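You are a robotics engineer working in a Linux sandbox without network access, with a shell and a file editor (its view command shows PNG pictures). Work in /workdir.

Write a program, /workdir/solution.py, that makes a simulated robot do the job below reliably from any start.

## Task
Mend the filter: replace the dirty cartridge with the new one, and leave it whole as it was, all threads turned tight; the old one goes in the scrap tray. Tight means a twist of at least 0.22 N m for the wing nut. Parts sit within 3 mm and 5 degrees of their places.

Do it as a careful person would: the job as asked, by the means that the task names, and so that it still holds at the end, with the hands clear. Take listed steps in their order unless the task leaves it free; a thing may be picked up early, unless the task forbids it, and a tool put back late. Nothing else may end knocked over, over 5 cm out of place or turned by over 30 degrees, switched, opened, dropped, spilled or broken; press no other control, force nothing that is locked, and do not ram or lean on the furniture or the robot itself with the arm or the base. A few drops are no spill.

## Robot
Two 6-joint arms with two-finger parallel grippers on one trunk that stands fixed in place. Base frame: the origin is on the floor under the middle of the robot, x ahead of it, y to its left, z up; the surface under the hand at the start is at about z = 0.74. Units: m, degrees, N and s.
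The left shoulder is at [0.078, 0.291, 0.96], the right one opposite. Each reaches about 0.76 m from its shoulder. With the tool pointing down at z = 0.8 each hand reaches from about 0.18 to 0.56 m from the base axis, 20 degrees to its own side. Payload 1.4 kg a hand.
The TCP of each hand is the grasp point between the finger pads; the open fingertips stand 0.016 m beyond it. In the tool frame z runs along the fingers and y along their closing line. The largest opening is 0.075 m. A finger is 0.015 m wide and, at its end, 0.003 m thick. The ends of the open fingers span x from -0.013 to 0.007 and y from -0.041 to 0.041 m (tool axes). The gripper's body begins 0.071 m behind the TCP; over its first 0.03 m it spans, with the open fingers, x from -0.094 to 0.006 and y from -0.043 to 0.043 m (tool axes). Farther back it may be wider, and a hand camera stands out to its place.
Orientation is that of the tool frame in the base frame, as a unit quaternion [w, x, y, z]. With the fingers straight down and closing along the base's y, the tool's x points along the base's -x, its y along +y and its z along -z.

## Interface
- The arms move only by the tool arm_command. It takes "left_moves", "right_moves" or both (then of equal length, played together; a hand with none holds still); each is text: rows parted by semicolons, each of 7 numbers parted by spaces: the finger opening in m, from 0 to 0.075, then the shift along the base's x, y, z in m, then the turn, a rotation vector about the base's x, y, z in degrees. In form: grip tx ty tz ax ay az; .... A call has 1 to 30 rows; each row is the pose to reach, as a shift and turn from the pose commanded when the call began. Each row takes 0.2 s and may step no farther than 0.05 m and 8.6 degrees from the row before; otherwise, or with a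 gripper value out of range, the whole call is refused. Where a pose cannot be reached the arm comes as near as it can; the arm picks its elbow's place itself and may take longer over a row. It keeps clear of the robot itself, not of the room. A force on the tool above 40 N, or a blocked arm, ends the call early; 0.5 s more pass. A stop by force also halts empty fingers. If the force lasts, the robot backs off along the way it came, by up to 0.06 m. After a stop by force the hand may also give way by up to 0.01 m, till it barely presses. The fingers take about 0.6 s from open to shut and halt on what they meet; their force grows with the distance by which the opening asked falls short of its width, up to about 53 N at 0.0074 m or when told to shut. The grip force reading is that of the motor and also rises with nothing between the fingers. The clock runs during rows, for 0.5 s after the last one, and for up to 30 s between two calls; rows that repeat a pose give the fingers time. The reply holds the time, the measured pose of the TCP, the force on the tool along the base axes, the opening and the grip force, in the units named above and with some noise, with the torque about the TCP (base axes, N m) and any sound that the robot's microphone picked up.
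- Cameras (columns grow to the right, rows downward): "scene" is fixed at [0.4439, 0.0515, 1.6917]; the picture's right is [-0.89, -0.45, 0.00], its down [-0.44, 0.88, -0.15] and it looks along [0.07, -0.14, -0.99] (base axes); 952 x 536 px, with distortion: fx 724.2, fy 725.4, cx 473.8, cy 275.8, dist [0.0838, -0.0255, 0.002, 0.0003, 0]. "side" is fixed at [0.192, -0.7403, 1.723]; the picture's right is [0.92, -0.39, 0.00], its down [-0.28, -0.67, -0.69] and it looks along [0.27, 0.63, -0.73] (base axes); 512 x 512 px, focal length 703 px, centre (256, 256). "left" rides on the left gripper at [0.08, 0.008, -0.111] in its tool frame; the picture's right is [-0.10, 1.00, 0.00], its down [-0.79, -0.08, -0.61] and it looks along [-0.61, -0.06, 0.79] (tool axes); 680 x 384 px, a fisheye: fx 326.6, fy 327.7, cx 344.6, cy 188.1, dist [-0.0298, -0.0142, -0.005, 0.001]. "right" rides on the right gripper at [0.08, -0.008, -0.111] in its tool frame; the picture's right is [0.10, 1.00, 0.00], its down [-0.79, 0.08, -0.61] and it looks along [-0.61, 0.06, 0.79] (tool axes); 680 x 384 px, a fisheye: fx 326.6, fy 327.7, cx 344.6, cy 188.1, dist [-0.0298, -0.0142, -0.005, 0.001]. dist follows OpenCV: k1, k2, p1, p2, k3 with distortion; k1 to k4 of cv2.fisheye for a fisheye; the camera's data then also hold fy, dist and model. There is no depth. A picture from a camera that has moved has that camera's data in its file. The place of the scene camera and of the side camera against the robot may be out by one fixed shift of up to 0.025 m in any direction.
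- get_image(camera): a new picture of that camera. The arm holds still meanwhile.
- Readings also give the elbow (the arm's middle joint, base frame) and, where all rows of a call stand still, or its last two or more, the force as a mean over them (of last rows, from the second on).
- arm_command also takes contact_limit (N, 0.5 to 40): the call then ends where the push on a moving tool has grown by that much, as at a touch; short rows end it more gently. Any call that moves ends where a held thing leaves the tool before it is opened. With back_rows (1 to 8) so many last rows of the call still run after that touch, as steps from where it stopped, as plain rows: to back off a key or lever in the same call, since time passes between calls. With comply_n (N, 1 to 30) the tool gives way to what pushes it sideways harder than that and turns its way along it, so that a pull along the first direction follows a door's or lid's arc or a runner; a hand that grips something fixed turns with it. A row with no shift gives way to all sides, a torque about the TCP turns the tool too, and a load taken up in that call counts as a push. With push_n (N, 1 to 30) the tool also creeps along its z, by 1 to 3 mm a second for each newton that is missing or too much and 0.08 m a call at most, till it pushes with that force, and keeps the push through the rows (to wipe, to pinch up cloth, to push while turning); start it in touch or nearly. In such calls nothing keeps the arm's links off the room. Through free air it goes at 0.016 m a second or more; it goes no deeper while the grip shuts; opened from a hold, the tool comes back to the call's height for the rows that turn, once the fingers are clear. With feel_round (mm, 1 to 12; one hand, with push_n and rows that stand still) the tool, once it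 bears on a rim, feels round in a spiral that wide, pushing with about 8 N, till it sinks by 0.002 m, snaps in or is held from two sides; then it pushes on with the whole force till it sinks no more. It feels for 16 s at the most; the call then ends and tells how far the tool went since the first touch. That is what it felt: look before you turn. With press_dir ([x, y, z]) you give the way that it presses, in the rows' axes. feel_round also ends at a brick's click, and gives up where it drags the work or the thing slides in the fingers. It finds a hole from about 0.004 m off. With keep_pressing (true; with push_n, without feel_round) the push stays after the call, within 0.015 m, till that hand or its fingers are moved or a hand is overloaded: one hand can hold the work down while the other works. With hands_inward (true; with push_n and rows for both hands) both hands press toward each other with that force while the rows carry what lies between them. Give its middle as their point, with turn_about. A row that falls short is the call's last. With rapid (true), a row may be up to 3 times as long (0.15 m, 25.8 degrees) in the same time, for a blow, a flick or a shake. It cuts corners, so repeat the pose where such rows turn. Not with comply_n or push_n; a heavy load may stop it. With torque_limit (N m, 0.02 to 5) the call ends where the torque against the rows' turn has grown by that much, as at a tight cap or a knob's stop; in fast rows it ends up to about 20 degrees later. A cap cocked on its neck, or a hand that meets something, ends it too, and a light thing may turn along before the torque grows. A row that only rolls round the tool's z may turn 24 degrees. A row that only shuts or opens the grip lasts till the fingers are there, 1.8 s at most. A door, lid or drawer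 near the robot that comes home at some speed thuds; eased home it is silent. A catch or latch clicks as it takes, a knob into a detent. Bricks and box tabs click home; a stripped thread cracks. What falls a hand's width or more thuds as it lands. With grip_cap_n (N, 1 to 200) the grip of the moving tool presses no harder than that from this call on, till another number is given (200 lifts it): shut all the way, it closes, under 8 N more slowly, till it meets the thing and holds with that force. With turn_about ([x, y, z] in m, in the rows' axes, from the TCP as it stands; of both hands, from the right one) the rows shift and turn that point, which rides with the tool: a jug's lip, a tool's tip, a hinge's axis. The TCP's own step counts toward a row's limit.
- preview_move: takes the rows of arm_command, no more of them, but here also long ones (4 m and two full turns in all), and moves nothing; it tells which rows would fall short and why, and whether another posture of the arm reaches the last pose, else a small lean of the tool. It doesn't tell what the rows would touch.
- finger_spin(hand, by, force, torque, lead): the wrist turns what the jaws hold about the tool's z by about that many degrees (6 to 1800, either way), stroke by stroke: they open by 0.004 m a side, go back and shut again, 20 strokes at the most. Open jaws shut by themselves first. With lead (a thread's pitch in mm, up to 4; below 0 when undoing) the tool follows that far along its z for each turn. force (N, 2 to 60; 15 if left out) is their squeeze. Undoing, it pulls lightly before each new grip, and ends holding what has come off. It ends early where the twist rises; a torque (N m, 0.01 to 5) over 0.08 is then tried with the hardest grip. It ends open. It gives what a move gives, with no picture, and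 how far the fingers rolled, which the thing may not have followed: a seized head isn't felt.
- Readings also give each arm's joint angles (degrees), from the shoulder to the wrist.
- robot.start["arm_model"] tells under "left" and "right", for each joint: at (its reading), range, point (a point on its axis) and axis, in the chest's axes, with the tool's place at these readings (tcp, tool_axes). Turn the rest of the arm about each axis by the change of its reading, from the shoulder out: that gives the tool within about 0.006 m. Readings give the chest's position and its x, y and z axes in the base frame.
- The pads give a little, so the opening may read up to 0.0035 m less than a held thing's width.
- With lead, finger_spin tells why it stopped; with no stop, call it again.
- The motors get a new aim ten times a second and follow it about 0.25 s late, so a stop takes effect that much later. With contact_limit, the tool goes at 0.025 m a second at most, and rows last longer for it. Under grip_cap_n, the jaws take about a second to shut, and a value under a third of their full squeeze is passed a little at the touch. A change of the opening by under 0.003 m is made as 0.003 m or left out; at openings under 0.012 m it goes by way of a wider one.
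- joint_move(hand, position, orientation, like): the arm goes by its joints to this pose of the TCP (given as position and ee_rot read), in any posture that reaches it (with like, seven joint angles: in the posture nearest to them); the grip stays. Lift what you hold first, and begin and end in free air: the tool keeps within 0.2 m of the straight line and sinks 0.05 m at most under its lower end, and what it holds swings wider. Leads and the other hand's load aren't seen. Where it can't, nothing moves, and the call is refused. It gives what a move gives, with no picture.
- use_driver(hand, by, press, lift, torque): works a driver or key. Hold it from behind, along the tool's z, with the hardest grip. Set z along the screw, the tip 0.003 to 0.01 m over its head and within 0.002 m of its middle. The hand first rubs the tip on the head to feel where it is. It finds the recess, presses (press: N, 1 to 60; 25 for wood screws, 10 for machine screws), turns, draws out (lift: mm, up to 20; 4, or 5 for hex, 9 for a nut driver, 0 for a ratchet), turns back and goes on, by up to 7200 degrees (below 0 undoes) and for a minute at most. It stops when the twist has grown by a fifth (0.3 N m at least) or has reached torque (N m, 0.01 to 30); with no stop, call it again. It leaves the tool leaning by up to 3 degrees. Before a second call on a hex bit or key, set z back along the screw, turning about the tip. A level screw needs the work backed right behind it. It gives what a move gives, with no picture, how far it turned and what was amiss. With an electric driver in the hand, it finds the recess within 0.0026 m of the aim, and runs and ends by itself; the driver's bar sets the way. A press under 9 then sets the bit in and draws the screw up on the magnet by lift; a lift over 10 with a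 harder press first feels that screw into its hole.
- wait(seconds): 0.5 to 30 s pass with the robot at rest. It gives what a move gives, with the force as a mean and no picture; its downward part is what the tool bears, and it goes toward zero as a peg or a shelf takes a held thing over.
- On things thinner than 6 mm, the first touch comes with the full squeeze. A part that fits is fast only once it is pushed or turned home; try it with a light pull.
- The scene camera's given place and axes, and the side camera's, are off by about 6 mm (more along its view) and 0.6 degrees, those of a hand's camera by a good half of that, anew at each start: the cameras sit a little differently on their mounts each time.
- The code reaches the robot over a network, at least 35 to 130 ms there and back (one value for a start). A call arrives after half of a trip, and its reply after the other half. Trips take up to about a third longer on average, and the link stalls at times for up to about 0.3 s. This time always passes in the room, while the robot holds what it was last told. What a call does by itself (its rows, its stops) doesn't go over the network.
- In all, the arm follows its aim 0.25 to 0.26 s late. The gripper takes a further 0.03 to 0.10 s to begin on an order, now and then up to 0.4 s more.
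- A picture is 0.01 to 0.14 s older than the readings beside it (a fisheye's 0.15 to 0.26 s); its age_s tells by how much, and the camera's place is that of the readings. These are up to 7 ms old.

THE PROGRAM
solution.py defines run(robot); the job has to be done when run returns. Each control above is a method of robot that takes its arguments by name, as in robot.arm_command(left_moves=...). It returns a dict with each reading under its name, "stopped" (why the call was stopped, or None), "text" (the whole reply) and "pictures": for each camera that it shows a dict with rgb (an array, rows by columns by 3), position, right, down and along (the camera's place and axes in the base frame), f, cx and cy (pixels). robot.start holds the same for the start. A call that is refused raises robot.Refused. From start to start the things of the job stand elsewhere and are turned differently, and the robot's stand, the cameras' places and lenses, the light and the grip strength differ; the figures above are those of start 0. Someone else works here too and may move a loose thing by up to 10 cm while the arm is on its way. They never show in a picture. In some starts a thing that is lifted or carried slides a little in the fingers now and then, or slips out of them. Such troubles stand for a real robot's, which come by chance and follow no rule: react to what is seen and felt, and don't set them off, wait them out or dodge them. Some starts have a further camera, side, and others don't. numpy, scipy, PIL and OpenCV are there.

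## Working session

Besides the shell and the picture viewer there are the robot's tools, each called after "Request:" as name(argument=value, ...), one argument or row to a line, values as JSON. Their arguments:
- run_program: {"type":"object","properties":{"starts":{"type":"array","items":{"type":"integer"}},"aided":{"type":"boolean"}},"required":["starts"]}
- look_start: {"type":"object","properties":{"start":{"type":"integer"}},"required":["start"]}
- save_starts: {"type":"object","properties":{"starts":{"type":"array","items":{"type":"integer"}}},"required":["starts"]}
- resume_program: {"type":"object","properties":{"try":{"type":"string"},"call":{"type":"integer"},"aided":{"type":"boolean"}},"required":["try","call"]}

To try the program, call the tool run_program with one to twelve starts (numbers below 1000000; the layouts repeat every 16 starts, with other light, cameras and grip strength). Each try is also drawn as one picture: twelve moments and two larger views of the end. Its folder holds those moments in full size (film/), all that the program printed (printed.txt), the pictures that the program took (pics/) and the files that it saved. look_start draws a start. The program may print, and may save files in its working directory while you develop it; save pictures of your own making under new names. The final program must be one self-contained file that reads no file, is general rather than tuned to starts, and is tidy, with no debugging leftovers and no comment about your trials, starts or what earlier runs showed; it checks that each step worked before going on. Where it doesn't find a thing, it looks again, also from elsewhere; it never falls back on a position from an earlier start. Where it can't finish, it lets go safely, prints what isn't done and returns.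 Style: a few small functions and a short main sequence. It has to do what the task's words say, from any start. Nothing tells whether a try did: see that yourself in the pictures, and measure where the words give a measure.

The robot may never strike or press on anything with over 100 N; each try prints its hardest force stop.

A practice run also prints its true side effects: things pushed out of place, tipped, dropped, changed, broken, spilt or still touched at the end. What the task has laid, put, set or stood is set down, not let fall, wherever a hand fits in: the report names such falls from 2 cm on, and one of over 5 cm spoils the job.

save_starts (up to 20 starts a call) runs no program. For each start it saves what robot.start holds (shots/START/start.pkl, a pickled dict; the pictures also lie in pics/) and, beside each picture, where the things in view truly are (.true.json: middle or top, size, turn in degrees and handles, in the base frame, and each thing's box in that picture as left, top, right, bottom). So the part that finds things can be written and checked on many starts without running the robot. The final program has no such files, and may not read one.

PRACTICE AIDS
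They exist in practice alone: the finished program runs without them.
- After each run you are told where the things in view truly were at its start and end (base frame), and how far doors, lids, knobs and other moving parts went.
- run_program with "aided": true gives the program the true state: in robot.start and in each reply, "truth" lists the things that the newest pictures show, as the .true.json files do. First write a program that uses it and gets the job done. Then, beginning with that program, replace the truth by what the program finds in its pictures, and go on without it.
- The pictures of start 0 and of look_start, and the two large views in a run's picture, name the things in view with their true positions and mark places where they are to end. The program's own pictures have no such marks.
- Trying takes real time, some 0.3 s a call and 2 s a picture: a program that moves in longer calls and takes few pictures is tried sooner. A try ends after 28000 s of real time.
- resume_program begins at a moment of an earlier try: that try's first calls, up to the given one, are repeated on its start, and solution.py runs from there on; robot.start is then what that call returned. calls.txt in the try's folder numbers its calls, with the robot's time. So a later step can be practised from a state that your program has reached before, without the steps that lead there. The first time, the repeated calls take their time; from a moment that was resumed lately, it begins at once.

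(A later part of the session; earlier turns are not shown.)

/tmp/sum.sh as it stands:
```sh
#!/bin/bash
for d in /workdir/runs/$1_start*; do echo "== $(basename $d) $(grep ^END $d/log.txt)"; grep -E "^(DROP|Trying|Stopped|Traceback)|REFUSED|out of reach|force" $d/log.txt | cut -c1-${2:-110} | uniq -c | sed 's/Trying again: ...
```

Request:
run_program(
  starts=[52,53,54,55,56,57,58,59,60,61,62,63],
  aided=true,
)

```text
start 52: the program ran to its end; ended at 2007 s after 1310 calls; force stops 0; side effects: none; picture: runs/020_start52/film.png
truly, at the start (base frame, m): new cartridge middle [0.549, 0.234, 0.762], turned -82.0 degrees; finned filter cover middle [0.5, 0.05, 0.81], turned -90.0 degrees; wing nut middle [0.5, 0.05, 0.861], turned -90.0 degrees; scrap top [0.55, -0.18, 0.744], turned -90.0 degrees; scrap tray middle [0.55, -0.18, 0.756], turned -90.0 degrees; front sprocket middle [0.28, 0.17, 0.748], turned -78.0 degrees; smallest silver gear middle [0.34, 0.29, 0.749], turned -94.0 degrees
truly, at the end (base frame, m): new cartridge middle [0.5, 0.05, 0.792], turned -105.0 degrees; finned filter cover middle [0.5, 0.05, 0.81], turned 110.0 degrees; wing nut middle [0.5, 0.05, 0.861], turned -92.0 degrees; dirty cartridge middle [0.55, -0.178, 0.766], turned -150.0 degrees; scrap top [0.55, -0.18, 0.744], turned -90.0 degrees; smallest silver gear middle [0.34, 0.29, 0.749], turned -94.0 degrees; front sprocket middle [0.28, 0.17, 0.748], turned -78.0 degrees; scrap tray middle [0.55, -0.18, 0.756], turned -90.0 degrees
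8 notes; last: ['the held thing left the tool.'] END 1310 t 1675

start 53: the program ran to its end; ended at 1967 s after 1355 calls; force stops 0; side effects: none; picture: runs/020_start53/film.png
truly, at the start (base frame, m): new cartridge middle [0.454, 0.205, 0.762], turned -119.0 degrees; finned filter cover middle [0.5, 0.05, 0.81], turned -90.0 degrees; wing nut middle [0.5, 0.05, 0.861], turned -90.0 degrees; scrap top [0.55, -0.18, 0.744], turned -90.0 degrees; scrap tray middle [0.55, -0.18, 0.756], turned -90.0 degrees; front sprocket middle [0.28, 0.17, 0.748], turned -78.0 degrees; smallest silver gear middle [0.34, 0.29, 0.749], turned -94.0 degrees
truly, at the end (base frame, m): new cartridge middle [0.5, 0.05, 0.792], turned -157.0 degrees; finned filter cover middle [0.5, 0.05, 0.81], turned -53.0 degrees; wing nut middle [0.5, 0.05, 0.861], turned -92.0 degrees; dirty cartridge middle [0.552, -0.178, 0.767], turned 151.0 degrees; scrap top [0.55, -0.18, 0.744], turned -90.0 degrees; smallest silver gear middle [0.34, 0.29, 0.749], turned -94.0 degrees; front sprocket middle [0.28, 0.17, 0.748], turned -78.0 degrees; scrap tray middle [0.55, -0.18, 0.756], turned -90.0 degrees
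8 notes; last: ['the held thing left the tool.'] END 1355 t 1645

start 54: the program ran to its end; ended at 1959 s after 1327 calls; force stops 0; side effects: none; picture: runs/020_start54/film.png
truly, at the start (base frame, m): new cartridge middle [0.488, 0.235, 0.762], turned -104.0 degrees; finned filter cover middle [0.5, 0.05, 0.81], turned -90.0 degrees; wing nut middle [0.5, 0.05, 0.861], turned -90.0 degrees; scrap top [0.55, -0.18, 0.744], turned -90.0 degrees; front sprocket middle [0.28, 0.17, 0.748], turned -78.0 degrees; smallest silver gear middle [0.34, 0.29, 0.749], turned -94.0 degrees; scrap tray middle [0.55, -0.18, 0.756], turned -90.0 degrees
truly, at the end (base frame, m): new cartridge middle [0.5, 0.05, 0.792], turned -124.0 degrees; finned filter cover middle [0.5, 0.05, 0.81], turned 24.0 degrees; wing nut middle [0.5, 0.05, 0.861], turned -90.0 degrees; dirty cartridge middle [0.552, -0.177, 0.766], turned -115.0 degrees; scrap top [0.55, -0.18, 0.744], turned -90.0 degrees; smallest silver gear middle [0.34, 0.29, 0.749], turned -94.0 degrees; front sprocket middle [0.28, 0.17, 0.748], turned -78.0 degrees; scrap tray middle [0.55, -0.18, 0.756], turned -90.0 degrees
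4 notes; last: ['the held thing left the tool.'] END 1327 t 1750

start 55: the program ran to its end; ended at 1745 s after 1147 calls; force stops 0; side effects: none; picture: runs/020_start55/film.png
truly, at the start (base frame, m): new cartridge middle [0.532, 0.247, 0.762], turned -103.0 degrees; finned filter cover middle [0.5, 0.05, 0.81], turned -90.0 degrees; wing nut middle [0.5, 0.05, 0.861], turned -90.0 degrees; scrap top [0.55, -0.18, 0.744], turned -90.0 degrees; scrap tray middle [0.55, -0.18, 0.756], turned -90.0 degrees; front sprocket middle [0.28, 0.17, 0.748], turned -78.0 degrees; smallest silver gear middle [0.34, 0.29, 0.749], turned -94.0 degrees
truly, at the end (base frame, m): new cartridge middle [0.5, 0.05, 0.792], turned -19.0 degrees; finned filter cover middle [0.5, 0.05, 0.81], turned -7.0 degrees; wing nut middle [0.5, 0.05, 0.861], turned -90.0 degrees; dirty cartridge middle [0.551, -0.178, 0.766], turned -115.0 degrees; scrap top [0.55, -0.18, 0.744], turned -90.0 degrees; smallest silver gear middle [0.34, 0.29, 0.749], turned -94.0 degrees; front sprocket middle [0.28, 0.17, 0.748], turned -78.0 degrees; scrap tray middle [0.55, -0.18, 0.756], turned -90.0 degrees
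4 notes; last: ['the held thing left the tool.'] END 1147 t 1410

start 56: the program ran to its end; ended at 2117 s after 1408 calls; force stops 0; side effects: none; picture: runs/020_start56/film.png
truly, at the start (base frame, m): new cartridge middle [0.53, 0.274, 0.762], turned -89.0 degrees; finned filter cover middle [0.5, 0.05, 0.81], turned -90.0 degrees; wing nut middle [0.5, 0.05, 0.861], turned -90.0 degrees; scrap top [0.55, -0.18, 0.744], turned -90.0 degrees; scrap tray middle [0.55, -0.18, 0.756], turned -90.0 degrees; front sprocket middle [0.28, 0.17, 0.748], turned -78.0 degrees; smallest silver gear middle [0.34, 0.29, 0.749], turned -94.0 degrees
truly, at the end (base frame, m): new cartridge middle [0.5, 0.05, 0.792], turned 60.0 degrees; finned filter cover middle [0.5, 0.05, 0.81], turned 171.0 degrees; wing nut middle [0.5, 0.05, 0.861], turned -93.0 degrees; dirty cartridge middle [0.551, -0.175, 0.768], turned 149.0 degrees; scrap top [0.55, -0.18, 0.744], turned -90.0 degrees; smallest silver gear middle [0.34, 0.29, 0.749], turned -94.0 degrees; front sprocket middle [0.28, 0.17, 0.748], turned -78.0 degrees; scrap tray middle [0.55, -0.18, 0.756], turned -90.0 degrees
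11 notes; last: ['the cover is no longer where it was.'] END 1408 t 1763

start 57: the program ran to its end; ended at 1509 s after 863 calls; force stops 0; side effects: of old was dropped, not set down; picture: runs/020_start57/film.png
truly, at the start (base frame, m): new cartridge middle [0.554, 0.199, 0.762], turned -117.0 degrees; finned filter cover middle [0.5, 0.05, 0.81], turned -90.0 degrees; wing nut middle [0.5, 0.05, 0.861], turned -90.0 degrees; scrap top [0.55, -0.18, 0.744], turned -90.0 degrees; scrap tray middle [0.55, -0.18, 0.756], turned -90.0 degrees; front sprocket middle [0.28, 0.17, 0.748], turned -78.0 degrees; smallest silver gear middle [0.34, 0.29, 0.749], turned -94.0 degrees
truly, at the end (base frame, m): new cartridge middle [0.554, 0.199, 0.762], turned -117.0 degrees; filter spring middle [0.396, 0.004, 0.749], turned -147.0 degrees; finned filter cover middle [0.311, -0.03, 0.78], turned -145.0 degrees; wing nut middle [0.385, 0.08, 0.75], turned -125.0 degrees; dirty cartridge middle [0.611, -0.076, 0.771], turned -112.0 degrees; scrap top [0.55, -0.18, 0.744], turned -90.0 degrees; smallest silver gear middle [0.34, 0.29, 0.749], turned -94.0 degrees; front sprocket middle [0.28, 0.17, 0.748], turned -78.0 degrees; scrap tray middle [0.55, -0.18, 0.756], turned -90.0 degrees
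6 notes; last: ['Stopped: the dirty cartridge is not to be seen. Not done: put the dirt'] END 863 t 1682

start 58: the program ran to its end; ended at 1659 s after 1161 calls; force stops 0; side effects: of scrap was pushed out of place; picture: runs/020_start58/film.png
truly, at the start (base frame, m): new cartridge middle [0.521, 0.294, 0.762], turned -125.0 degrees; finned filter cover middle [0.5, 0.05, 0.81], turned -90.0 degrees; wing nut middle [0.5, 0.05, 0.861], turned -90.0 degrees; scrap top [0.55, -0.18, 0.744], turned -90.0 degrees; front sprocket middle [0.28, 0.17, 0.748], turned -78.0 degrees; smallest silver gear middle [0.34, 0.29, 0.749], turned -94.0 degrees; scrap tray middle [0.55, -0.18, 0.756], turned -90.0 degrees
truly, at the end (base frame, m): new cartridge middle [0.5, 0.05, 0.792], turned -153.0 degrees; finned filter cover middle [0.5, 0.05, 0.81], turned -84.0 degrees; wing nut middle [0.5, 0.05, 0.861], turned -90.0 degrees; dirty cartridge middle [0.336, -0.22, 0.766], turned 154.0 degrees; scrap top [0.327, -0.225, 0.744], turned -113.0 degrees; smallest silver gear middle [0.34, 0.29, 0.749], turned -94.0 degrees; scrap tray middle [0.327, -0.225, 0.756], turned -113.0 degrees; front sprocket middle [0.28, 0.17, 0.748], turned -78.0 degrees
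5 notes; last: ['the left hand fell short.'] END 1161 t 1429

start 59: the program ran to its end; ended at 1859 s after 1249 calls; force stops 0; side effects: none; picture: runs/020_start59/film.png
truly, at the start (base frame, m): new cartridge middle [0.564, 0.205, 0.762], turned -88.0 degrees; finned filter cover middle [0.5, 0.05, 0.81], turned -90.0 degrees; wing nut middle [0.5, 0.05, 0.861], turned -90.0 degrees; scrap top [0.55, -0.18, 0.744], turned -90.0 degrees; front sprocket middle [0.28, 0.17, 0.748], turned -78.0 degrees; smallest silver gear middle [0.34, 0.29, 0.749], turned -94.0 degrees; scrap tray middle [0.55, -0.18, 0.756], turned -90.0 degrees
truly, at the end (base frame, m): new cartridge middle [0.5, 0.05, 0.792], turned -25.0 degrees; finned filter cover middle [0.5, 0.05, 0.81], turned -113.0 degrees; wing nut middle [0.5, 0.05, 0.861], turned -92.0 degrees; dirty cartridge middle [0.549, -0.177, 0.766], turned -110.0 degrees; scrap top [0.55, -0.18, 0.744], turned -90.0 degrees; smallest silver gear middle [0.34, 0.29, 0.749], turned -94.0 degrees; front sprocket middle [0.28, 0.17, 0.748], turned -78.0 degrees; scrap tray middle [0.55, -0.18, 0.756], turned -90.0 degrees
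4 notes; last: ['the held thing left the tool.'] END 1249 t 1596

start 60: the program ran to its end; ended at 1929 s after 1333 calls; force stops 5, the hardest at 40 N; side effects: none; picture: runs/020_start60/film.png
truly, at the start (base frame, m): new cartridge middle [0.507, 0.231, 0.762], turned -53.0 degrees; finned filter cover middle [0.5, 0.05, 0.81], turned -90.0 degrees; wing nut middle [0.5, 0.05, 0.861], turned -90.0 degrees; scrap top [0.55, -0.18, 0.744], turned -90.0 degrees; scrap tray middle [0.55, -0.18, 0.756], turned -90.0 degrees; front sprocket middle [0.28, 0.17, 0.748], turned -78.0 degrees; smallest silver gear middle [0.34, 0.29, 0.749], turned -94.0 degrees
truly, at the end (base frame, m): new cartridge middle [0.5, 0.05, 0.792], turned 53.0 degrees; finned filter cover middle [0.5, 0.05, 0.81], turned 21.0 degrees; wing nut middle [0.5, 0.05, 0.861], turned -91.0 degrees; dirty cartridge middle [0.552, -0.183, 0.766], turned 47.0 degrees; scrap top [0.55, -0.185, 0.744], turned -90.0 degrees; smallest silver gear middle [0.34, 0.29, 0.749], turned -94.0 degrees; front sprocket middle [0.28, 0.17, 0.748], turned -78.0 degrees; scrap tray middle [0.55, -0.185, 0.756], turned -90.0 degrees
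7 notes; last: ['the held thing left the tool.'] END 1333 t 1604

start 61: the program ran to its end; ended at 1876 s after 1311 calls; force stops 0; side effects: none; picture: runs/020_start61/film.png
truly, at the start (base frame, m): new cartridge middle [0.492, 0.25, 0.762], turned -61.0 degrees; finned filter cover middle [0.5, 0.05, 0.81], turned -90.0 degrees; wing nut middle [0.5, 0.05, 0.861], turned -90.0 degrees; scrap top [0.55, -0.18, 0.744], turned -90.0 degrees; front sprocket middle [0.28, 0.17, 0.748], turned -78.0 degrees; smallest silver gear middle [0.34, 0.29, 0.749], turned -94.0 degrees; scrap tray middle [0.55, -0.18, 0.756], turned -90.0 degrees
truly, at the end (base frame, m): new cartridge middle [0.5, 0.05, 0.792], turned -84.0 degrees; finned filter cover middle [0.5, 0.05, 0.81], turned -114.0 degrees; wing nut middle [0.5, 0.05, 0.861], turned -93.0 degrees; dirty cartridge middle [0.552, -0.177, 0.766], turned -144.0 degrees; scrap top [0.55, -0.18, 0.744], turned -90.0 degrees; smallest silver gear middle [0.34, 0.29, 0.749], turned -94.0 degrees; front sprocket middle [0.28, 0.17, 0.748], turned -78.0 degrees; scrap tray middle [0.55, -0.18, 0.756], turned -90.0 degrees
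6 notes; last: ['the held thing left the tool.'] END 1311 t 1569

start 62: the program ran to its end; ended at 1718 s after 1048 calls; force stops 0; side effects: none; picture: runs/020_start62/film.png
truly, at the start (base frame, m): new cartridge middle [0.525, 0.199, 0.762], turned -98.0 degrees; finned filter cover middle [0.5, 0.05, 0.81], turned -90.0 degrees; wing nut middle [0.5, 0.05, 0.861], turned -90.0 degrees; scrap top [0.55, -0.18, 0.744], turned -90.0 degrees; front sprocket middle [0.28, 0.17, 0.748], turned -78.0 degrees; smallest silver gear middle [0.34, 0.29, 0.749], turned -94.0 degrees; scrap tray middle [0.55, -0.18, 0.756], turned -90.0 degrees
truly, at the end (base frame, m): new cartridge middle [0.525, 0.199, 0.762], turned -98.0 degrees; filter spring middle [0.393, 0.007, 0.749], turned -149.0 degrees; finned filter cover middle [0.311, -0.03, 0.78], turned -161.0 degrees; wing nut middle [0.382, 0.082, 0.75], turned -124.0 degrees; dirty cartridge middle [0.553, -0.068, 0.764], turned -145.0 degrees; scrap top [0.55, -0.18, 0.744], turned -90.0 degrees; smallest silver gear middle [0.34, 0.29, 0.749], turned -94.0 degrees; front sprocket middle [0.28, 0.17, 0.748], turned -78.0 degrees; scrap tray middle [0.55, -0.18, 0.756], turned -90.0 degrees
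9 notes; last: ['Stopped: the dirty cartridge is not to be seen. Not done: put the dirt'] END 1048 t 1882

start 63: the program ran to its end; ended at 934 s after 546 calls; force stops 0; side effects: none; picture: runs/020_start63/film.png
truly, at the start (base frame, m): new cartridge middle [0.448, 0.283, 0.762], turned -55.0 degrees; finned filter cover middle [0.5, 0.05, 0.81], turned -90.0 degrees; wing nut middle [0.5, 0.05, 0.861], turned -90.0 degrees; scrap top [0.55, -0.18, 0.744], turned -90.0 degrees; front sprocket middle [0.28, 0.17, 0.748], turned -78.0 degrees; smallest silver gear middle [0.34, 0.29, 0.749], turned -94.0 degrees; scrap tray middle [0.55, -0.18, 0.756], turned -90.0 degrees
truly, at the end (base frame, m): new cartridge middle [0.448, 0.283, 0.762], turned -55.0 degrees; filter spring middle [0.5, 0.05, 0.823], turned -90.0 degrees; finned filter cover middle [0.201, 0.021, 0.772], turned -93.0 degrees; wing nut middle [0.387, 0.08, 0.75], turned -124.0 degrees; dirty cartridge middle [0.499, 0.05, 0.792], turned -90.0 degrees; scrap top [0.55, -0.18, 0.744], turned -90.0 degrees; front sprocket middle [0.28, 0.17, 0.748], turned -78.0 degrees; smallest silver gear middle [0.34, 0.29, 0.749], turned -94.0 degrees; scrap tray middle [0.55, -0.18, 0.756], turned -90.0 degrees
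6 notes; last: ['Stopped: the left hand fell short. Not done: take off the cover; take '] END 546 t 1192
```

```bash
/tmp/sum.sh 020 130 16
```

```text
== 020_start52 END 1310 t 1675
1 DROP cover [-55. -23. 141.]
1 the held thing left the tool.
1 DROP dirty cartridge [  4.   4. 142.]
1 the dirty cartridge is not in the fingers.
1 DROP new cartridge [ 32. 136.  57.]
1 the held thing left the tool.
1 DROP cover [-80. -30. 143.]
1 the held thing left the tool.
1      # 869 arm_command ["left hand out of reach, approached as far as the arm can: row 11 (row 11: the arm would meet the robot's 
1      # 884 arm_command ["left hand out of reach, approached as far as the arm can: row 9 (row 9: the arm would meet the robot's bo
1      # 885 arm_command ["left hand out of reach, approached as far as the arm can: row 1 (row 1: the arm would meet the robot's bo
== 020_start53 END 1355 t 1645
1 DROP cover [-74. -30.  58.]
1 the held thing left the tool.
1      # 355 arm_command ['left hand out of reach, approached as far as the arm can: row 1 (row 1: joint 4 at its end (1 is at the s
1 DROP dirty cartridge [  36. -162.   59.]
1 the held thing left the tool.
1 DROP new cartridge [  0.  -0. 142.]
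1 the held thing left the tool.
1 DROP cover [-115.  -44.   58.]
1 the held thing left the tool.
== 020_start54 END 1327 t 1750
1 DROP cover [-73. -29. 143.]
1 the held thing left the tool.
1      # 341 arm_command ["left hand out of reach, approached as far as the arm can: row 10 (row 10: the arm would meet the robot's 
1      # 356 arm_command ["left hand out of reach, approached as far as the arm can: row 10 (row 10: the arm would meet the robot's 
1      # 357 arm_command ["left hand out of reach, approached as far as the arm can: row 1 (row 1: the arm would meet the robot's bo
1 DROP cover [-75. -28. 122.]
1 the held thing left the tool.
== 020_start55 END 1147 t 1410
1 DROP cover [-54. -23. 143.]
1 the held thing left the tool.
1 DROP new cartridge [10. 69. 59.]
1 the held thing left the tool.
== 020_start56 END 1408 t 1763
1 DROP cover [  8.  -4. 112.]
1 the cover is not in the fingers.
1 DROP dirty cartridge [  4. -24. 145.]
1 the held thing left the tool.
1 DROP new cartridge [  7.  70. 122.]
1 the held thing left the tool.
1 DROP cover [-79. -27. 101.]
1 the held thing left the tool.
1      # 866 arm_command ["left hand out of reach, approached as far as the arm can: row 12 (row 12: the arm would meet the robot's 
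1      # 882 arm_command ["left hand out of reach, approached as far as the arm can: row 10 (row 10: the arm would meet the robot's 
1      # 883 arm_command ["left hand out of reach, approached as far as the arm can: row 1 (row 1: the arm would meet the robot's bo
1 the fingers do not get down beside the cover.
2 the cover is no longer where it was.
== 020_start57 END 863 t 1682
1 DROP cover [ 5. -7. 87.]
1 the cover is not in the fingers.
1 DROP dirty cartridge [  9. -48. 144.]
1 the held thing left the tool.
1      # 563 arm_command ["right hand out of reach, approached as far as the arm can: row 15 (row 15: the arm would meet the robot's
1      # 578 arm_command ["right hand out of reach, approached as far as the arm can: row 17 (row 17: the arm would meet the robot's
1      # 631 arm_command ["right hand out of reach, approached as far as the arm can: row 17 (row 17: the arm would meet the robot's
1      # 669 arm_command ['right hand out of reach, approached as far as the arm can: row 21 (row 21: the arm would meet the other a
1 Trying the other hand: the dirty cartridge is not to be seen.
1      # 740 arm_command ["left hand out of reach, approached as far as the arm can: row 18 (row 18: the arm would meet the robot's 
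1      # 750 arm_command ["left hand out of reach, approached as far as the arm can: row 4 (row 4: the arm would meet the robot's bo
1      # 793 arm_command ["left hand out of reach, approached as far as the arm can: row 6 (row 6: the arm would meet the robot's bo
1 Stopped: the dirty cartridge is not to be seen. Not done: put the dirty cartridge in the scrap tray; fit the new cartridge; fit th
== 020_start58 END 1161 t 1429
1 DROP dirty cartridge [ 10. -48. 142.]
1 the held thing left the tool.
1 the fingers do not get down beside the dirty cartridge.
1 the right hand does not reach [ 0.1 -0.1  0.2].
1      # 978 arm_command ['left hand out of reach, approached as far as the arm can: row 1 (row 1: joint 4 at its end (1 is at the s
1      # 979 arm_command ['left hand out of reach, approached as far as the arm can: row 1 (row 1: joint 4 at its end (1 is at the s
1 the left hand fell short.
== 020_start59 END 1249 t 1596
1 DROP new cartridge [ 24.  65. 121.]
1 the held thing left the tool.
1 DROP cover [-76. -26.  79.]
1 the held thing left the tool.
== 020_start60 END 1333 t 1604
1 DROP dirty cartridge [ 15. -71. 120.]
1 the held thing left the tool.
1      # 512 arm_command ['stops so far: 1, the hardest at 40 N', 'stopped in row 3 (right hand): the force on the tool passed its l
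1 stopped in row 3 (right hand): the force on the tool passed its limit at 40 N (the readings are from after the stop)
1      # 514 arm_command ['stops so far: 2, the hardest at 40 N', 'stopped in row 2 (right hand): the force on the tool passed its l
1      # 515 arm_command ['stops so far: 3, the hardest at 40 N', 'stopped in row 3 (right hand): the force on the tool passed its l
1      # 518 arm_command ['stops so far: 4, the hardest at 40 N', 'stopped in row 2 (right hand): the force on the tool passed its l
1      # 519 arm_command ['stops so far: 5, the hardest at 40 N', 'stopped in row 3 (right hand): the force on the tool passed its l
1 DROP new cartridge [ 1. 69. 80.]
1 the held thing left the tool.
1 DROP cover [-136.  -49.   58.]
1 the held thing left the tool.
== 020_start61 END 1311 t 1569
1 DROP cover [-19.  -7. 145.]
1 the held thing left the tool.
1 DROP dirty cartridge [ 7.  3. 94.]
1 the dirty cartridge is not in the fingers.
1 DROP cover [-78. -28.  77.]
1 the held thing left the tool.
== 020_start62 END 1048 t 1882
1 DROP cover [-112.  -46.   60.]
1 the held thing left the tool.
1 the fingers do not get down beside the dirty cartridge.
1 DROP dirty cartridge [ 20. -89.  64.]
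1 the held thing left the tool.
1      # 575 arm_command ["right hand out of reach, approached as far as the arm can: row 10 (row 10: the arm would meet the robot's
1      # 600 arm_command ["right hand out of reach, approached as far as the arm can: row 19 (row 19: the arm would meet the robot's
1 the dirty cartridge is no longer where it was.
1      # 681 arm_command ["right hand out of reach, approached as far as the arm can: row 17 (row 17: the arm would meet the robot's
1      # 682 arm_command ["right hand out of reach, approached as far as the arm can: row 1 (row 1: the arm would meet the robot's b
1      # 683 arm_command ["right hand out of reach, approached as far as the arm can: row 1 (row 1: the arm would meet the robot's b
1      # 684 arm_command ["right hand out of reach, approached as far as the arm can: row 1 (row 1: the arm would meet the robot's b
1      # 733 arm_command ["right hand out of reach, approached as far as the arm can: row 7 (row 7: the arm would meet the robot's b
1      # 734 arm_command ["right hand out of reach, approached as far as the arm can: row 1 (row 1: the arm would meet the robot's b
1      # 735 arm_command ["right hand out of reach, approached as far as the arm can: row 1 (row 1: the arm would meet the robot's b
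1      # 736 arm_command ["right hand out of reach, approached as far as the arm can: row 1 (row 1: the arm would meet the robot's b
== 020_start63 END 546 t 1192
1 DROP cover [-73. -30.  78.]
1 the held thing left the tool.
1      # 350 arm_command ["left hand out of reach, approached as far as the arm can: row 11 (row 11: the arm would meet the robot's 
1      # 366 arm_command ["left hand out of reach, approached as far as the arm can: row 9 (row 9: the arm would meet the robot's bo
1      # 367 arm_command ["left hand out of reach, approached as far as the arm can: row 1 (row 1: the arm would meet the robot's bo
1 the fingers do not get down beside the cover.
1      # 466 arm_command ["left hand out of reach, approached as far as the arm can: row 1 (row 1: the arm would meet the robot's bo
1      # 468 arm_command ["left hand out of reach, approached as far as the arm can: row 1 (row 1: the arm would meet the robot's bo
1 the left hand fell short.
1      # 470 arm_command ["left hand out of reach, approached as far as the arm can: row 1 (row 1: the arm would meet the robot's bo
1      # 471 arm_command ["left hand out of reach, approached as far as the arm can: row 1 (row 1: the arm would meet the robot's bo
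1      # 472 arm_command ["left hand out of reach, approached as far as the arm can: row 1 (row 1: the arm would meet the robot's bo
1      # 474 arm_command ["left hand out of reach, approached as far as the arm can: row 1 (row 1: the arm would meet the robot's bo
1      # 475 arm_command ["left hand out of reach, approached as far as the arm can: row 1 (row 1: the arm would meet the robot's bo
1      # 476 arm_command ["left hand out of reach, approached as far as the arm can: row 1 (row 1: the arm would meet the robot's bo
1      # 478 arm_command ["left hand out of reach, approached as far as the arm can: row 1 (row 1: the arm would meet the robot's bo
```

```bash
cd /workdir/runs/020_start57; awk '/^STEP 7/,0' log.txt | cut -c1-200 | head -60
```

```text
STEP 7 put the dirty cartridge in the scrap tray call 452 t 655
  [456] spot dirty cartridge [ 0.7 -0.3 29.3] yaw -8 tilt 0.4 share [0.58] marks 0.53 true [0.0, -0.0, 52.0, -90.0, 0] err [ 0.8 -0.4 -0.7] 
  [459] tray (array([  50., -230.,    4.]), 0) [50.0, -230.0, 16.0, -90.0, 0]
  [459] chose [(0, 0)] at [-2.5 -3.  60.1] y-h 0 pitch 34 roll 0 w 46 room 24
  [463] spot dirty cartridge [ 0.9  0.1 29.1] yaw -1 tilt 0.1 share [0.5, 0.48, 0.22, 0.17] marks 0.40 true [0.0, -0.0, 52.0, -90.0, 0] err [ 1.   0.1 -0.9] 
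  [513] hold dirty cartridge [ -1.2  -0.3 145.9] yaw 38 tilt 0.5 share [0.62, 0.61] marks 0.14 true [-2.0, -1.0, 169.0, -90.0, 0] err [ 0.9  0.6 -1.1] moved [-0.2  0.7 -1.5 -0.4 -0.2  0.6] open 45.9 F
  [513] chose [(0, 0)] at [  47.2 -230.8   34.3] y-h 0 pitch 34 roll -1 w 46 room 13
     # 514 arm_command ['heard: thud']
DROP dirty cartridge [  9. -48. 144.]
Trying again: the held thing left the tool.
  [520] spot dirty cartridge [ -2.  -32.5  29.7] yaw 92 tilt 91.1 share [0.27, 0.26, 0.26, 0.21] marks 0.56 true [111.0, -126.0, 31.0, -112.0, 118] err [-114.   115.5   -1.7] UNSURE
  [523] spot dirty cartridge None share [0.32, 0.26, 0.24, 0.12] marks 0.57 true [111.0, -126.0, 31.0, -112.0, 118] UNSURE
  [526] spot dirty cartridge None share [0.28, 0.26, 0.25, 0.25] marks 0.51 true [111.0, -126.0, 31.0, -112.0, 118] UNSURE
  [530] spot dirty cartridge None share [0.25, 0.25, 0.24, 0.24] marks 0.63 true [111.0, -126.0, 31.0, -112.0, 118] UNSURE
  [533] spot dirty cartridge None share [0.29, 0.22, 0.21, 0.19] marks 0.61 true [111.0, -126.0, 31.0, -112.0, 118] UNSURE
  [535] spot dirty cartridge None share [0.27, 0.25, 0.25, 0.15] marks 0.54 true [111.0, -126.0, 31.0, -112.0, 118] UNSURE
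  [538] spot dirty cartridge [ 0.4  4.2 40.3] yaw 57 tilt 24.1 share [0.28, 0.27, 0.26, 0.2] marks 0.58 true [111.0, -126.0, 31.0, -112.0, 118] err [-104.5  136.8   29.4] UNSURE
  [541] spot dirty cartridge None share [0.3, 0.24, 0.24, 0.21] marks 0.45 true [111.0, -126.0, 31.0, -112.0, 118] UNSURE
  [544] spot dirty cartridge [-179.1 -115.9   23.2] yaw 138 tilt 90.9 share [0.35, 0.32, 0.26, 0.26] marks 0.39 true [111.0, -126.0, 31.0, -112.0, 118] err [-306.4   24.8   -8.1] UNSURE
  [547] spot dirty cartridge [-208.6 -107.    23.3] yaw 57 tilt 89.2 share [0.28, 0.27, 0.25, 0.23] marks 0.42 true [111.0, -126.0, 31.0, -112.0, 118] err [-307.6   37.4   -7.3] UNSURE
  [550] spot dirty cartridge [ 53.9 148.4   0.2] yaw -13 tilt 0.0 share [0.53, 0.51, 0.31, 0.3] marks 0.32 true [111.0, -126.0, 31.0, -112.0, 118] err [-57.1 274.4  -8.8] UNSURE
  [553] spot dirty cartridge [ 55.  148.6   0.2] yaw 9 tilt 0.0 share [0.48, 0.47, 0.33, 0.3] marks 0.28 true [111.0, -126.0, 31.0, -112.0, 118] err [-56.  274.6  -8.8] UNSURE
  [556] spot dirty cartridge [-109.2   57.7   23.2] yaw 149 tilt 91.6 share [0.32, 0.28, 0.27, 0.26] marks 0.57 true [111.0, -126.0, 31.0, -112.0, 118] err [-239.2  194.8   -8.4] UNSURE
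  [559] spot dirty cartridge None share [0.2, 0.18, 0.16, 0.13] marks 0.62 true [111.0, -126.0, 31.0, -112.0, 118] UNSURE
  [562] spot dirty cartridge None share [0.27, 0.26, 0.22, 0.21] marks 0.43 true [111.0, -126.0, 31.0, -112.0, 118] UNSURE
     # 563 arm_command ["right hand out of reach, approached as far as the arm can: row 15 (row 15: the arm would meet the robot's body; short by 0.024 m and 1.0 degrees)"]
  [566] spot dirty cartridge [  9.4 -67.4   1.8] yaw -1 tilt 6.4 share [0.28, 0.27, 0.27, 0.25] marks 0.53 true [111.0, -126.0, 31.0, -112.0, 118] err [-103.6   60.1   -7.4] UNSURE
  [569] spot dirty cartridge None share [0.26, 0.25, 0.25, 0.24] marks 0.57 true [111.0, -126.0, 31.0, -112.0, 118] UNSURE
  [571] spot dirty cartridge [ -53.4 -525.9   23.6] yaw 74 tilt 91.9 share [0.3, 0.27, 0.26, 0.24] marks 0.54 true [111.0, -126.0, 31.0, -112.0, 118] err [-158.4 -378.7   -8.2] UNSURE
  [574] spot dirty cartridge None share [0.07] marks 0.37 true [111.0, -126.0, 31.0, -112.0, 118] UNSURE
  [577] spot dirty cartridge None share [0.23, 0.2, 0.19, 0.15] marks 0.41 true [111.0, -126.0, 31.0, -112.0, 118] UNSURE
     # 578 arm_command ["right hand out of reach, approached as far as the arm can: row 17 (row 17: the arm would meet the robot's body; short by 0.01 m and 2.0 degrees)"]
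  [581] spot dirty cartridge None share [0.0] marks 0.18 true [111.0, -126.0, 31.0, -112.0, 118] UNSURE
  [584] spot dirty cartridge None share [0.31, 0.29, 0.18, 0.13] marks 0.18 true [111.0, -126.0, 31.0, -112.0, 118] UNSURE
  [586] spot dirty cartridge [-108.1  501.8   23.3] yaw 167 tilt 91.8 share [0.31, 0.27, 0.24, 0.16] marks 0.26 true [111.0, -126.0, 31.0, -112.0, 118] err [-240.5  632.9   -8.4] UNSURE
  [589] spot dirty cartridge [ 53.8 147.    0.3] yaw -6 tilt 0.0 share [0.45, 0.38, 0.37, 0.32] marks 0.47 true [111.0, -126.0, 31.0, -112.0, 118] err [-57.2 273.1  -8.7] UNSURE
  [592] spot dirty cartridge [ 53.8 148.4   0.2] yaw -6 tilt 0.0 share [0.44, 0.38, 0.24, 0.24] marks 0.28 true [111.0, -126.0, 31.0, -112.0, 118] err [-57.2 274.4  -8.8] UNSURE
  [595] spot dirty cartridge [ 14.5 -68.2   3.6] yaw 0 tilt 2.9 share [0.31, 0.29, 0.25, 0.21] marks 0.37 true [111.0, -126.0, 31.0, -112.0, 118] err [-95.5  58.1  -5.4] UNSURE
  [598] spot dirty cartridge None share [0.26, 0.23, 0.21, 0.21] marks 0.57 true [111.0, -126.0, 31.0, -112.0, 118] UNSURE
  [601] spot dirty cartridge None share [0.27, 0.26, 0.26, 0.25] marks 0.51 true [111.0, -126.0, 31.0, -112.0, 118] UNSURE
  [604] spot dirty cartridge None share [0.25, 0.25, 0.18, 0.17] marks 0.38 true [111.0, -126.0, 31.0, -112.0, 118] UNSURE
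  [607] spot dirty cartridge None share [0.3, 0.23, 0.23, 0.15] marks 0.29 true [111.0, -126.0, 31.0, -112.0, 118] UNSURE
  [610] spot dirty cartridge [-217.4 -105.9   23.2] yaw 11 tilt 91.3 share [0.3, 0.29, 0.25, 0.22] marks 0.38 true [111.0, -126.0, 31.0, -112.0, 118] err [-306.8   24.4   -8.3] UNSURE
  [612] spot dirty cartridge [-213.1 -100.2   23.6] yaw 38 tilt 94.4 share [0.31, 0.27, 0.19, 0.17] marks 0.41 true [111.0, -126.0, 31.0, -112.0, 118] err [-306.8   39.2   -9.1] UNSURE
  [614] spot dirty cartridge [ 165.7 -408.3   23.3] yaw 134 tilt 92.2 share [0.27, 0.26, 0.19, 0.18] marks 0.38 true [111.0, -126.0, 31.0, -112.0, 118] err [  39.6 -266.4   -8.5] UNSURE
  [617] spot dirty cartridge [ 12.  -68.9   3. ] yaw 0 tilt 6.8 share [0.2, 0.19, 0.16, 0.15] marks 0.43 true [111.0, -126.0, 31.0, -112.0, 118] err [-100.6   59.2   -6.1] UNSURE
  [620] spot dirty cartridge [  15.6 -416.9   23.5] yaw 130 tilt 92.1 share [0.27, 0.27, 0.19, 0.15] marks 0.39 true [111.0, -126.0, 31.0, -112.0, 118] err [-109.6 -274.1   -8.4] UNSURE
  [623] spot dirty cartridge None share [0.13] marks 0.52 true [111.0, -126.0, 31.0, -112.0, 118] UNSURE
  [627] spot dirty cartridge [-266.4  327.9   23.3] yaw 38 tilt 88.0 share [0.3, 0.27, 0.17, 0.16] marks 0.09 true [111.0, -126.0, 31.0, -112.0, 118] err [-360.1  467.4   -6.9] UNSURE
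  [630] spot dirty cartridge None share [0.25, 0.22, 0.12, 0.06] marks 0.22 true [111.0, -126.0, 31.0, -112.0, 118] UNSURE
     # 631 arm_command ["right hand out of reach, approached as far as the arm can: row 17 (row 17: the arm would meet the robot's body; short by 0.023 m and 2.0 degrees)"]
  [634] spot dirty cartridge [ 53.  148.7   0.3] yaw -7 tilt 0.0 share [0.35, 0.28, 0.26, 0.24] marks 0.55 true [111.0, -126.0, 31.0, -112.0, 118] err [-58.  274.7  -8.7] UNSURE
  [637] spot dirty cartridge [ 55.  148.7   0.2] yaw 12 tilt 0.0 share [0.43, 0.36, 0.24, 0.22] marks 0.28 true [111.0, -126.0, 31.0, -112.0, 118] err [-56.  274.7  -8.8] UNSURE
  [640] spot dirty cartridge None share [0.26, 0.24, 0.22, 0.21] marks 0.39 true [111.0, -126.0, 31.0, -112.0, 118] UNSURE
  [643] spot dirty cartridge [-178.7  -82.8   23.9] yaw 159 tilt 87.2 share [0.33, 0.32, 0.22, 0.2] marks 0.49 true [111.0, -126.0, 31.0, -112.0, 118] err [-310.2   51.2   -6. ] UNSURE
  [646] spot dirty cartridge None share [0.19, 0.19, 0.16, 0.13] marks 0.48 true [111.0, -126.0, 31.0, -112.0, 118] UNSURE
  [649] spot dirty cartridge [-63.1 -86.7  45.5] yaw 89 tilt 90.1 share [0.34, 0.33, 0.33, 0.33] marks 0.57 true [111.0, -126.0, 31.0, -112.0, 118] err [-173.9   61.3   14.5] UNSURE
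  [652] spot dirty cartridge None share [0.21, 0.18, 0.18, 0.18] marks 0.57 true [111.0, -126.0, 31.0, -112.0, 118] UNSURE
  [655] spot dirty cartridge [-217.5  -70.9   22.9] yaw -1 tilt 90.9 share [0.28, 0.27, 0.27, 0.23] marks 0.37 true [111.0, -126.0, 31.0, -112.0, 118] err [-306.6   54.8   -8.4] UNSURE
  [658] spot dirty cartridge None share [0.22, 0.21, 0.18, 0.13] marks 0.48 true [111.0, -126.0, 31.0, -112.0, 118] UNSURE
```

```bash
cd /workdir/runs/020_start58; awk '/^STEP 7/,/^STEP 8/' log.txt | cut -c1-220 | head -70
```

```text
STEP 7 put the dirty cartridge in the scrap tray call 418 t 559
  [423] spot dirty cartridge [ 0.1  0.4 28.9] yaw -6 tilt 0.5 share [0.55] marks 0.52 true [-1.0, -0.0, 52.0, -90.0, 0] err [ 1.2  0.2 -1.1] 
  [426] tray (array([  51., -230.,    4.]), 0) [50.0, -230.0, 16.0, -90.0, 0]
  [426] chose [(0, 0)] at [-3.1 -2.3 59.7] y-h 0 pitch 34 roll 0 w 46 room 23
  [430] spot dirty cartridge [ 0.5  1.  28.9] yaw -5 tilt 0.4 share [0.52] marks 0.42 true [-1.0, -0.0, 52.0, -90.0, 0] err [ 1.6  0.9 -1.1] 
  [480] hold dirty cartridge [ -0.4  -0.1 147.5] yaw 37 tilt 0.3 share [0.64, 0.63] marks 0.15 true [-2.0, -1.0, 172.0, -90.0, 0] err [ 1.8  0.9 -2.5] moved [ 0.5  0.3 -0.3 -0.2  0.1 -0.2] open 45.8 F[-3.7 -2.4 -2.7] Tz 
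  [480] chose [(0, 0)] at [  47.7 -230.9   34.3] y-h -0 pitch 34 roll -0 w 46 room 13
     # 482 arm_command ['heard: thud']
DROP dirty cartridge [ 10. -48. 142.]
Trying again: the held thing left the tool.
  [488] spot dirty cartridge None share [0.28, 0.25, 0.25, 0.19] marks 0.57 true [106.0, -131.0, 22.0, 167.0, 180] UNSURE
  [491] spot dirty cartridge [ 104.8 -134.7    0.1] yaw 12 tilt 0.0 share [0.59, 0.44, 0.32, 0.31] marks 0.48 true [106.0, -131.0, 22.0, 167.0, 180] err [-1.2 -3.7  0.1] 
  [494] tray (array([  51.2, -226.9,    4. ]), -1) [50.0, -230.0, 16.0, -90.0, 0]
  [494] chose [(0, 0)] at [ 100.9 -136.2   30.9] y-h -0 pitch 34 roll -0 w 46 room -2
  [498] spot dirty cartridge [ 105.  -132.    -0.9] yaw 8 tilt 0.1 share [0.48, 0.44, 0.32, 0.21] marks 0.41 true [106.0, -131.0, 22.0, 167.0, 180] err [-1.  -1.  -0.9] 
Trying again: the fingers do not get down beside the dirty cartridge.
  [518] spot dirty cartridge [ 106.3 -129.    -1.1] yaw 5 tilt 0.2 share [0.51] marks 0.56 true [107.0, -128.0, 22.0, 168.0, 180] err [-0.7 -0.9 -1.1] 
  [521] tray (array([  58.6, -221.5,    4. ]), -3) [58.0, -225.0, 16.0, -92.0, 0]
  [521] chose [(0, 6)] at [ 102.2 -128.3   29.7] y-h -30 pitch 34 roll -0 w 46 room 0
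  [525] spot dirty cartridge [ 108.3 -128.3   -1.7] yaw 28 tilt 0.2 share [0.69] marks 0.21 true [107.0, -128.0, 22.0, 168.0, 180] err [ 1.3 -0.3 -1.7] 
  [546] hold dirty cartridge [ 103.  -129.9   -0. ] yaw -8 tilt 0.8 share [0.48, 0.14] marks 0.10 true [102.0, -130.0, 25.0, 168.0, 179] err [ 1.3  0.3 -3. ] moved [-9.2  2.8  0.3 -0.6 -0.8  0.3] open 49.2 F[ 5.1  2.8 -3
  [546] chose [(0, 1)] at [  54.8 -230.9   31. ] y-h 46 pitch 33 roll -1 w 46 room 9
Trying again: the right hand does not reach [ 0.1 -0.1  0.2].
  [549] chose [(0, 0)] at [-108.6 -205.3   27. ] y-h 0 pitch 33 roll -1 w 46 room 47
  [552] chose [(0, 1)] at [-102.4 -209.8   27. ] y-h 46 pitch 33 roll -1 w 46 room 43
     # 555 arm_command ['stops so far: 1', 'stopped in row 14 (right hand): the arm was blocked (hand on something outside); the commanded pose is now the measured one']
     # 556 arm_command ['stops so far: 1']
     # 557 arm_command ['stops so far: 1']
     # 558 arm_command ['stops so far: 1']
  [558] chose [(0, 2)] at [-109.8 -197.6   27. ] y-h -46 pitch 33 roll -1 w 46 room 19
     # 559 arm_command ['stops so far: 1']
     # 560 arm_command ['stops so far: 1']
     # 561 arm_command ['stops so far: 1']
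     via [[-112, -218, 86], [-110, -198, 86], [-110, -198, 67]] dz [4.9 2.1 3.9]
  [562] hold dirty cartridge [ -88.1 -198.    44.9] yaw -23 tilt 1.2 share [0.61, 0.56] marks 0.38 true [-89.0, -196.0, 68.0, 148.0, 179] err [ 1.4 -1.9 -1.1] moved [ 1.4  0.1  1.6 -0.   2.2 -0.2] open 48.6 F[ 0.4 -0.3 -
     # 563 arm_command ['stops so far: 1']
     # 564 arm_command ['stops so far: 1']
     # 565 arm_command ['stops so far: 1']
     # 566 arm_command ['stops so far: 1']
     # 567 arm_command ['stops so far: 1']
     # 568 arm_command ['stops so far: 1']
     # 569 arm_command ['stops so far: 1']
     # 570 arm_command ['stops so far: 1']
     # 571 arm_command ['stops so far: 1']
     # 572 arm_command ['stops so far: 1']
     # 573 arm_command ['stops so far: 1']
     # 574 arm_command ['stops so far: 1']
     # 575 arm_command ['stops so far: 1']
     # 576 arm_command ['stops so far: 1']
     # 577 arm_command ['stops so far: 1']
     # 578 arm_command ['stops so far: 1']
     # 579 arm_command ['stops so far: 1']
     # 580 arm_command ['stops so far: 1']
     # 581 arm_command ['stops so far: 1']
     # 582 arm_command ['stops so far: 1']
     # 583 arm_command ['stops so far: 1']
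  [584] hold dirty cartridge [-100.8 -200.    -1.1] yaw -22 tilt 0.7 share [0.6, 0.57] marks 0.24 true [-101.0, -198.0, 23.0, 147.0, 179] err [ 0.4 -1.8 -2.1] moved [ 0.6 -0.2 -0.3  0.2  0.3 -0.3] open 48.6 F[-3.4 -1.2  
     # 585 arm_command ['stops so far: 1']
     # 586 arm_command ['stops so far: 1']
     # 587 arm_command ['stops so far: 1']
     # 588 arm_command ['stops so far: 1']
     # 589 arm_command ['stops so far: 1']
     # 590 arm_command ['stops so far: 1']
     # 591 arm_command ['stops so far: 1']
  [591] let go dirty cartridge at [ -98.9 -198.2    2.6] tilt 1.2
     # 592 arm_command ['stops so far: 1']
     # 593 arm_command ['stops so far: 1']
     # 594 arm_command ['stops so far: 1']
  [595] spot dirty cartridge [-101.6 -199.7    2.6] yaw -17 tilt 1.2 share [0.53] marks 0.52 true [-98.0, -197.0, 22.0, 147.0, 180] err [-3.3 -2.3  2.5] 
     # 596 arm_command ['stops so far: 1']
```

```bash
cd /workdir/runs/020_start62; awk '/^STEP 7/,0' log.txt | cut -c1-190 | grep -v "None share" | head -24; ls ../020_start57/d05[2-5]*; ls d05[4-7]*; cat /workdir/dev/mont.py
```

```text
STEP 7 put the dirty cartridge in the scrap tray call 445 t 706
  [450] spot dirty cartridge [ 0.1  0.2 28.9] yaw -3 tilt 0.4 share [0.5] marks 0.46 true [0.0, -0.0, 52.0, -90.0, 0] err [ 0.1  0.1 -1.1] 
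  [453] tray (array([  51., -230.,    4.]), 0) [50.0, -230.0, 16.0, -90.0, 0]
  [453] chose [(0, 0)] at [-3.1 -2.6 59.7] y-h 0 pitch 34 roll 0 w 46 room 23
  [457] spot dirty cartridge [ 6.6  7.4 23.6] yaw -15 tilt 4.6 share [0.59, 0.46, 0.46, 0.32] marks 0.39 true [0.0, -0.0, 52.0, -90.0, 0] err [ 8.3  7.6 -6.5] 
  [457] chose [(0, 0)] at [ 5.8  5.  54.6] y-h -0 pitch 30 roll 2 w 46 room 17
  [460] spot dirty cartridge [ 5.8  6.8 22.7] yaw -13 tilt 4.5 share [0.51] marks 0.36 true [0.0, -0.0, 52.0, -90.0, 0] err [ 7.5  6.8 -7.4] 
Trying again: the fingers do not get down beside the dirty cartridge.
  [495] spot dirty cartridge [ 4.6  6.4 19.6] yaw -5 tilt 4.8 share [0.5] marks 0.44 true [0.0, -0.0, 52.0, -90.0, 0] err [  6.4   6.2 -10.4] 
  [498] tray (array([  50., -229.,    4.]), 0) [50.0, -230.0, 16.0, -90.0, 0]
  [498] chose [(0, 5)] at [ 5.5  2.2 49.2] y-h 30 pitch 49 roll 5 w 46 room 0
  [502] spot dirty cartridge [ 1.   4.7 19.9] yaw -6 tilt 8.5 share [0.6] marks 0.22 true [0.0, -0.0, 52.0, -90.0, 0] err [  2.1   7.7 -10.3] 
  [529] hold dirty cartridge [ 1.4  4.5 29.1] yaw 69 tilt 7.8 share [0.41, 0.37] marks 0.16 true [0.0, -0.0, 58.0, -91.0, 0] err [ 2.8  7.2 -7.1] moved [-0.5 -1.1 -3.6 -0.5 -0.2  1.1] open 4
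  [529] chose [(0, 0)] at [  49.9 -228.9   33.6] y-h 0 pitch 50 roll -1 w 46 room -3
DROP dirty cartridge [ 20. -89.  64.]
Trying again: the held thing left the tool.
  [550] spot dirty cartridge [ 101.  -269.8   23. ] yaw 14 tilt 88.8 share [0.27, 0.26, 0.21, 0.14] marks 0.49 true [53.0, -118.0, 24.0, -145.0, 90] err [  69.3 -146.4   -0.5] UNSURE
  [556] spot dirty cartridge [ 41.8 125.5  23.2] yaw 140 tilt 87.2 share [0.37, 0.34, 0.27, 0.26] marks 0.57 true [53.0, -118.0, 24.0, -145.0, 90] err [-28.1 257.5   0.2] UNSURE
  [562] spot dirty cartridge [  38.3 -127.3    0.1] yaw 1 tilt 0.0 share [0.33, 0.29, 0.26, 0.24] marks 0.39 true [53.0, -118.0, 24.0, -145.0, 90] err [-14.7  -9.3  -1.9] UNSURE
  [568] spot dirty cartridge [  42.6 -130.     0.1] yaw -1 tilt 0.0 share [0.27, 0.26, 0.25, 0.25] marks 0.52 true [53.0, -118.0, 24.0, -145.0, 90] err [-10.4 -12.   -1.9] UNSURE
     # 575 arm_command ["right hand out of reach, approached as far as the arm can: row 10 (row 10: the arm would meet the robot's body; short by 0.009 m and 2.0 degrees)"]
  [578] spot dirty cartridge [  39.4 -131.5    0.1] yaw 0 tilt 0.0 share [0.28, 0.26, 0.24, 0.22] marks 0.54 true [53.0, -118.0, 24.0, -145.0, 90] err [-13.6 -13.6  -1.9] UNSURE
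  [584] spot dirty cartridge [-216.1  -98.8   23.3] yaw 35 tilt 88.0 share [0.3, 0.27, 0.27, 0.25] marks 0.52 true [53.0, -118.0, 24.0, -145.0, 90] err [-251.2   32.     0. ] UNSURE
  [587] spot dirty cartridge [  33.7 -123.5    0. ] yaw -3 tilt 0.0 share [0.25, 0.24, 0.22, 0.17] marks 0.45 true [53.0, -118.0, 24.0, -145.0, 90] err [-19.3  -5.5  -2. ] UNSURE
../020_start57/d0520_spot_dirty.jpg
../020_start57/d0538_spot_dirty.jpg
../020_start57/d0544_spot_dirty.jpg
../020_start57/d0547_spot_dirty.jpg
../020_start57/d0550_spot_dirty.jpg
../020_start57/d0553_spot_dirty.jpg
../020_start57/d0556_spot_dirty.jpg
d0550_spot_dirty.jpg
d0556_spot_dirty.jpg
d0562_spot_dirty.jpg
d0568_spot_dirty.jpg
d0578_spot_dirty.jpg
import sys,cv2,numpy as np,os
# mont.py out ncols scale [crop x0,y0,x1,y1 | -] files...
out,nc,sc,crop=sys.argv[1],int(sys.argv[2]),float(sys.argv[3]),sys.argv[4]
ims=[]
for f in sys.argv[5:]:
    im=cv2.imread(f)
    if crop!='-':
        x0,y0,x1,y1=map(int,crop.split(',')); im=im[y0:y1,x0:x1]
    im=cv2.resize(im,None,fx=sc,fy=sc,interpolation=cv2.INTER_CUBIC if sc>1 else cv2.INTER_AREA)
    cv2.putText(im,os.path.basename(f)[:-4],(3,14),0,0.5,(0,255,255),1)
    ims.append(im)
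h=max(i.shape[0] for i in ims); w=max(i.shape[1] for i in ims)
ims=[cv2.copyMakeBorder(i,0,h-i.shape[0],0,w-i.shape[1],0) for i in ims]
while len(ims)%nc: ims.append(np.zeros_like(ims[0]))
cv2.imwrite(out,np.vstack([np.hstack(ims[k:k+nc]) for k in range(0,len(ims),nc)]))
```

```bash
cd /workdir/runs; for p in "dirty cartridge" "new cartridge" "cover" "spring" "wing nut"; do echo "$p"; grep -h "hold $p" 01[789]_start*/log.txt 020_start*/log.txt | sed -n 's/.*open \([0-9.]*\).*/\1/p' | awk '{printf "%.1f\n", int($1*2+0.5)/2}' | sort -n | uniq -c | awk '{printf "%s:%s ", $2,$1}'; echo; done
```

```text
dirty cartridge
43.5:3 45.0:4 45.5:28 46.0:72 48.5:18 49.0:15 
new cartridge
45.5:63 46.0:94 
cover
62.5:13 63.0:2 64.0:76 64.5:255 65.0:3 66.5:3 
spring
18.0:12 22.5:87 23.0:154 
wing nut
38.5:215 39.0:70 
```

```bash
cd /workdir/runs; python3 /workdir/dev/mont.py /tmp/m.png 2 0.6 - 020_start62/d0457* 020_start62/d0460* 020_start62/d0562* 020_start62/d0568* 020_start57/d0520* 020_start57/d0538*; grep -h "hold dirty" 01[789]_start*/log.txt 020_start*/log.txt -H | grep -E "open (48|49|43)" | cut -d: -f1 | uniq -c
```

```text
     12 019_start43/log.txt
     18 019_start50/log.txt
      3 019_start51/log.txt
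      3 020_start58/log.txt
```

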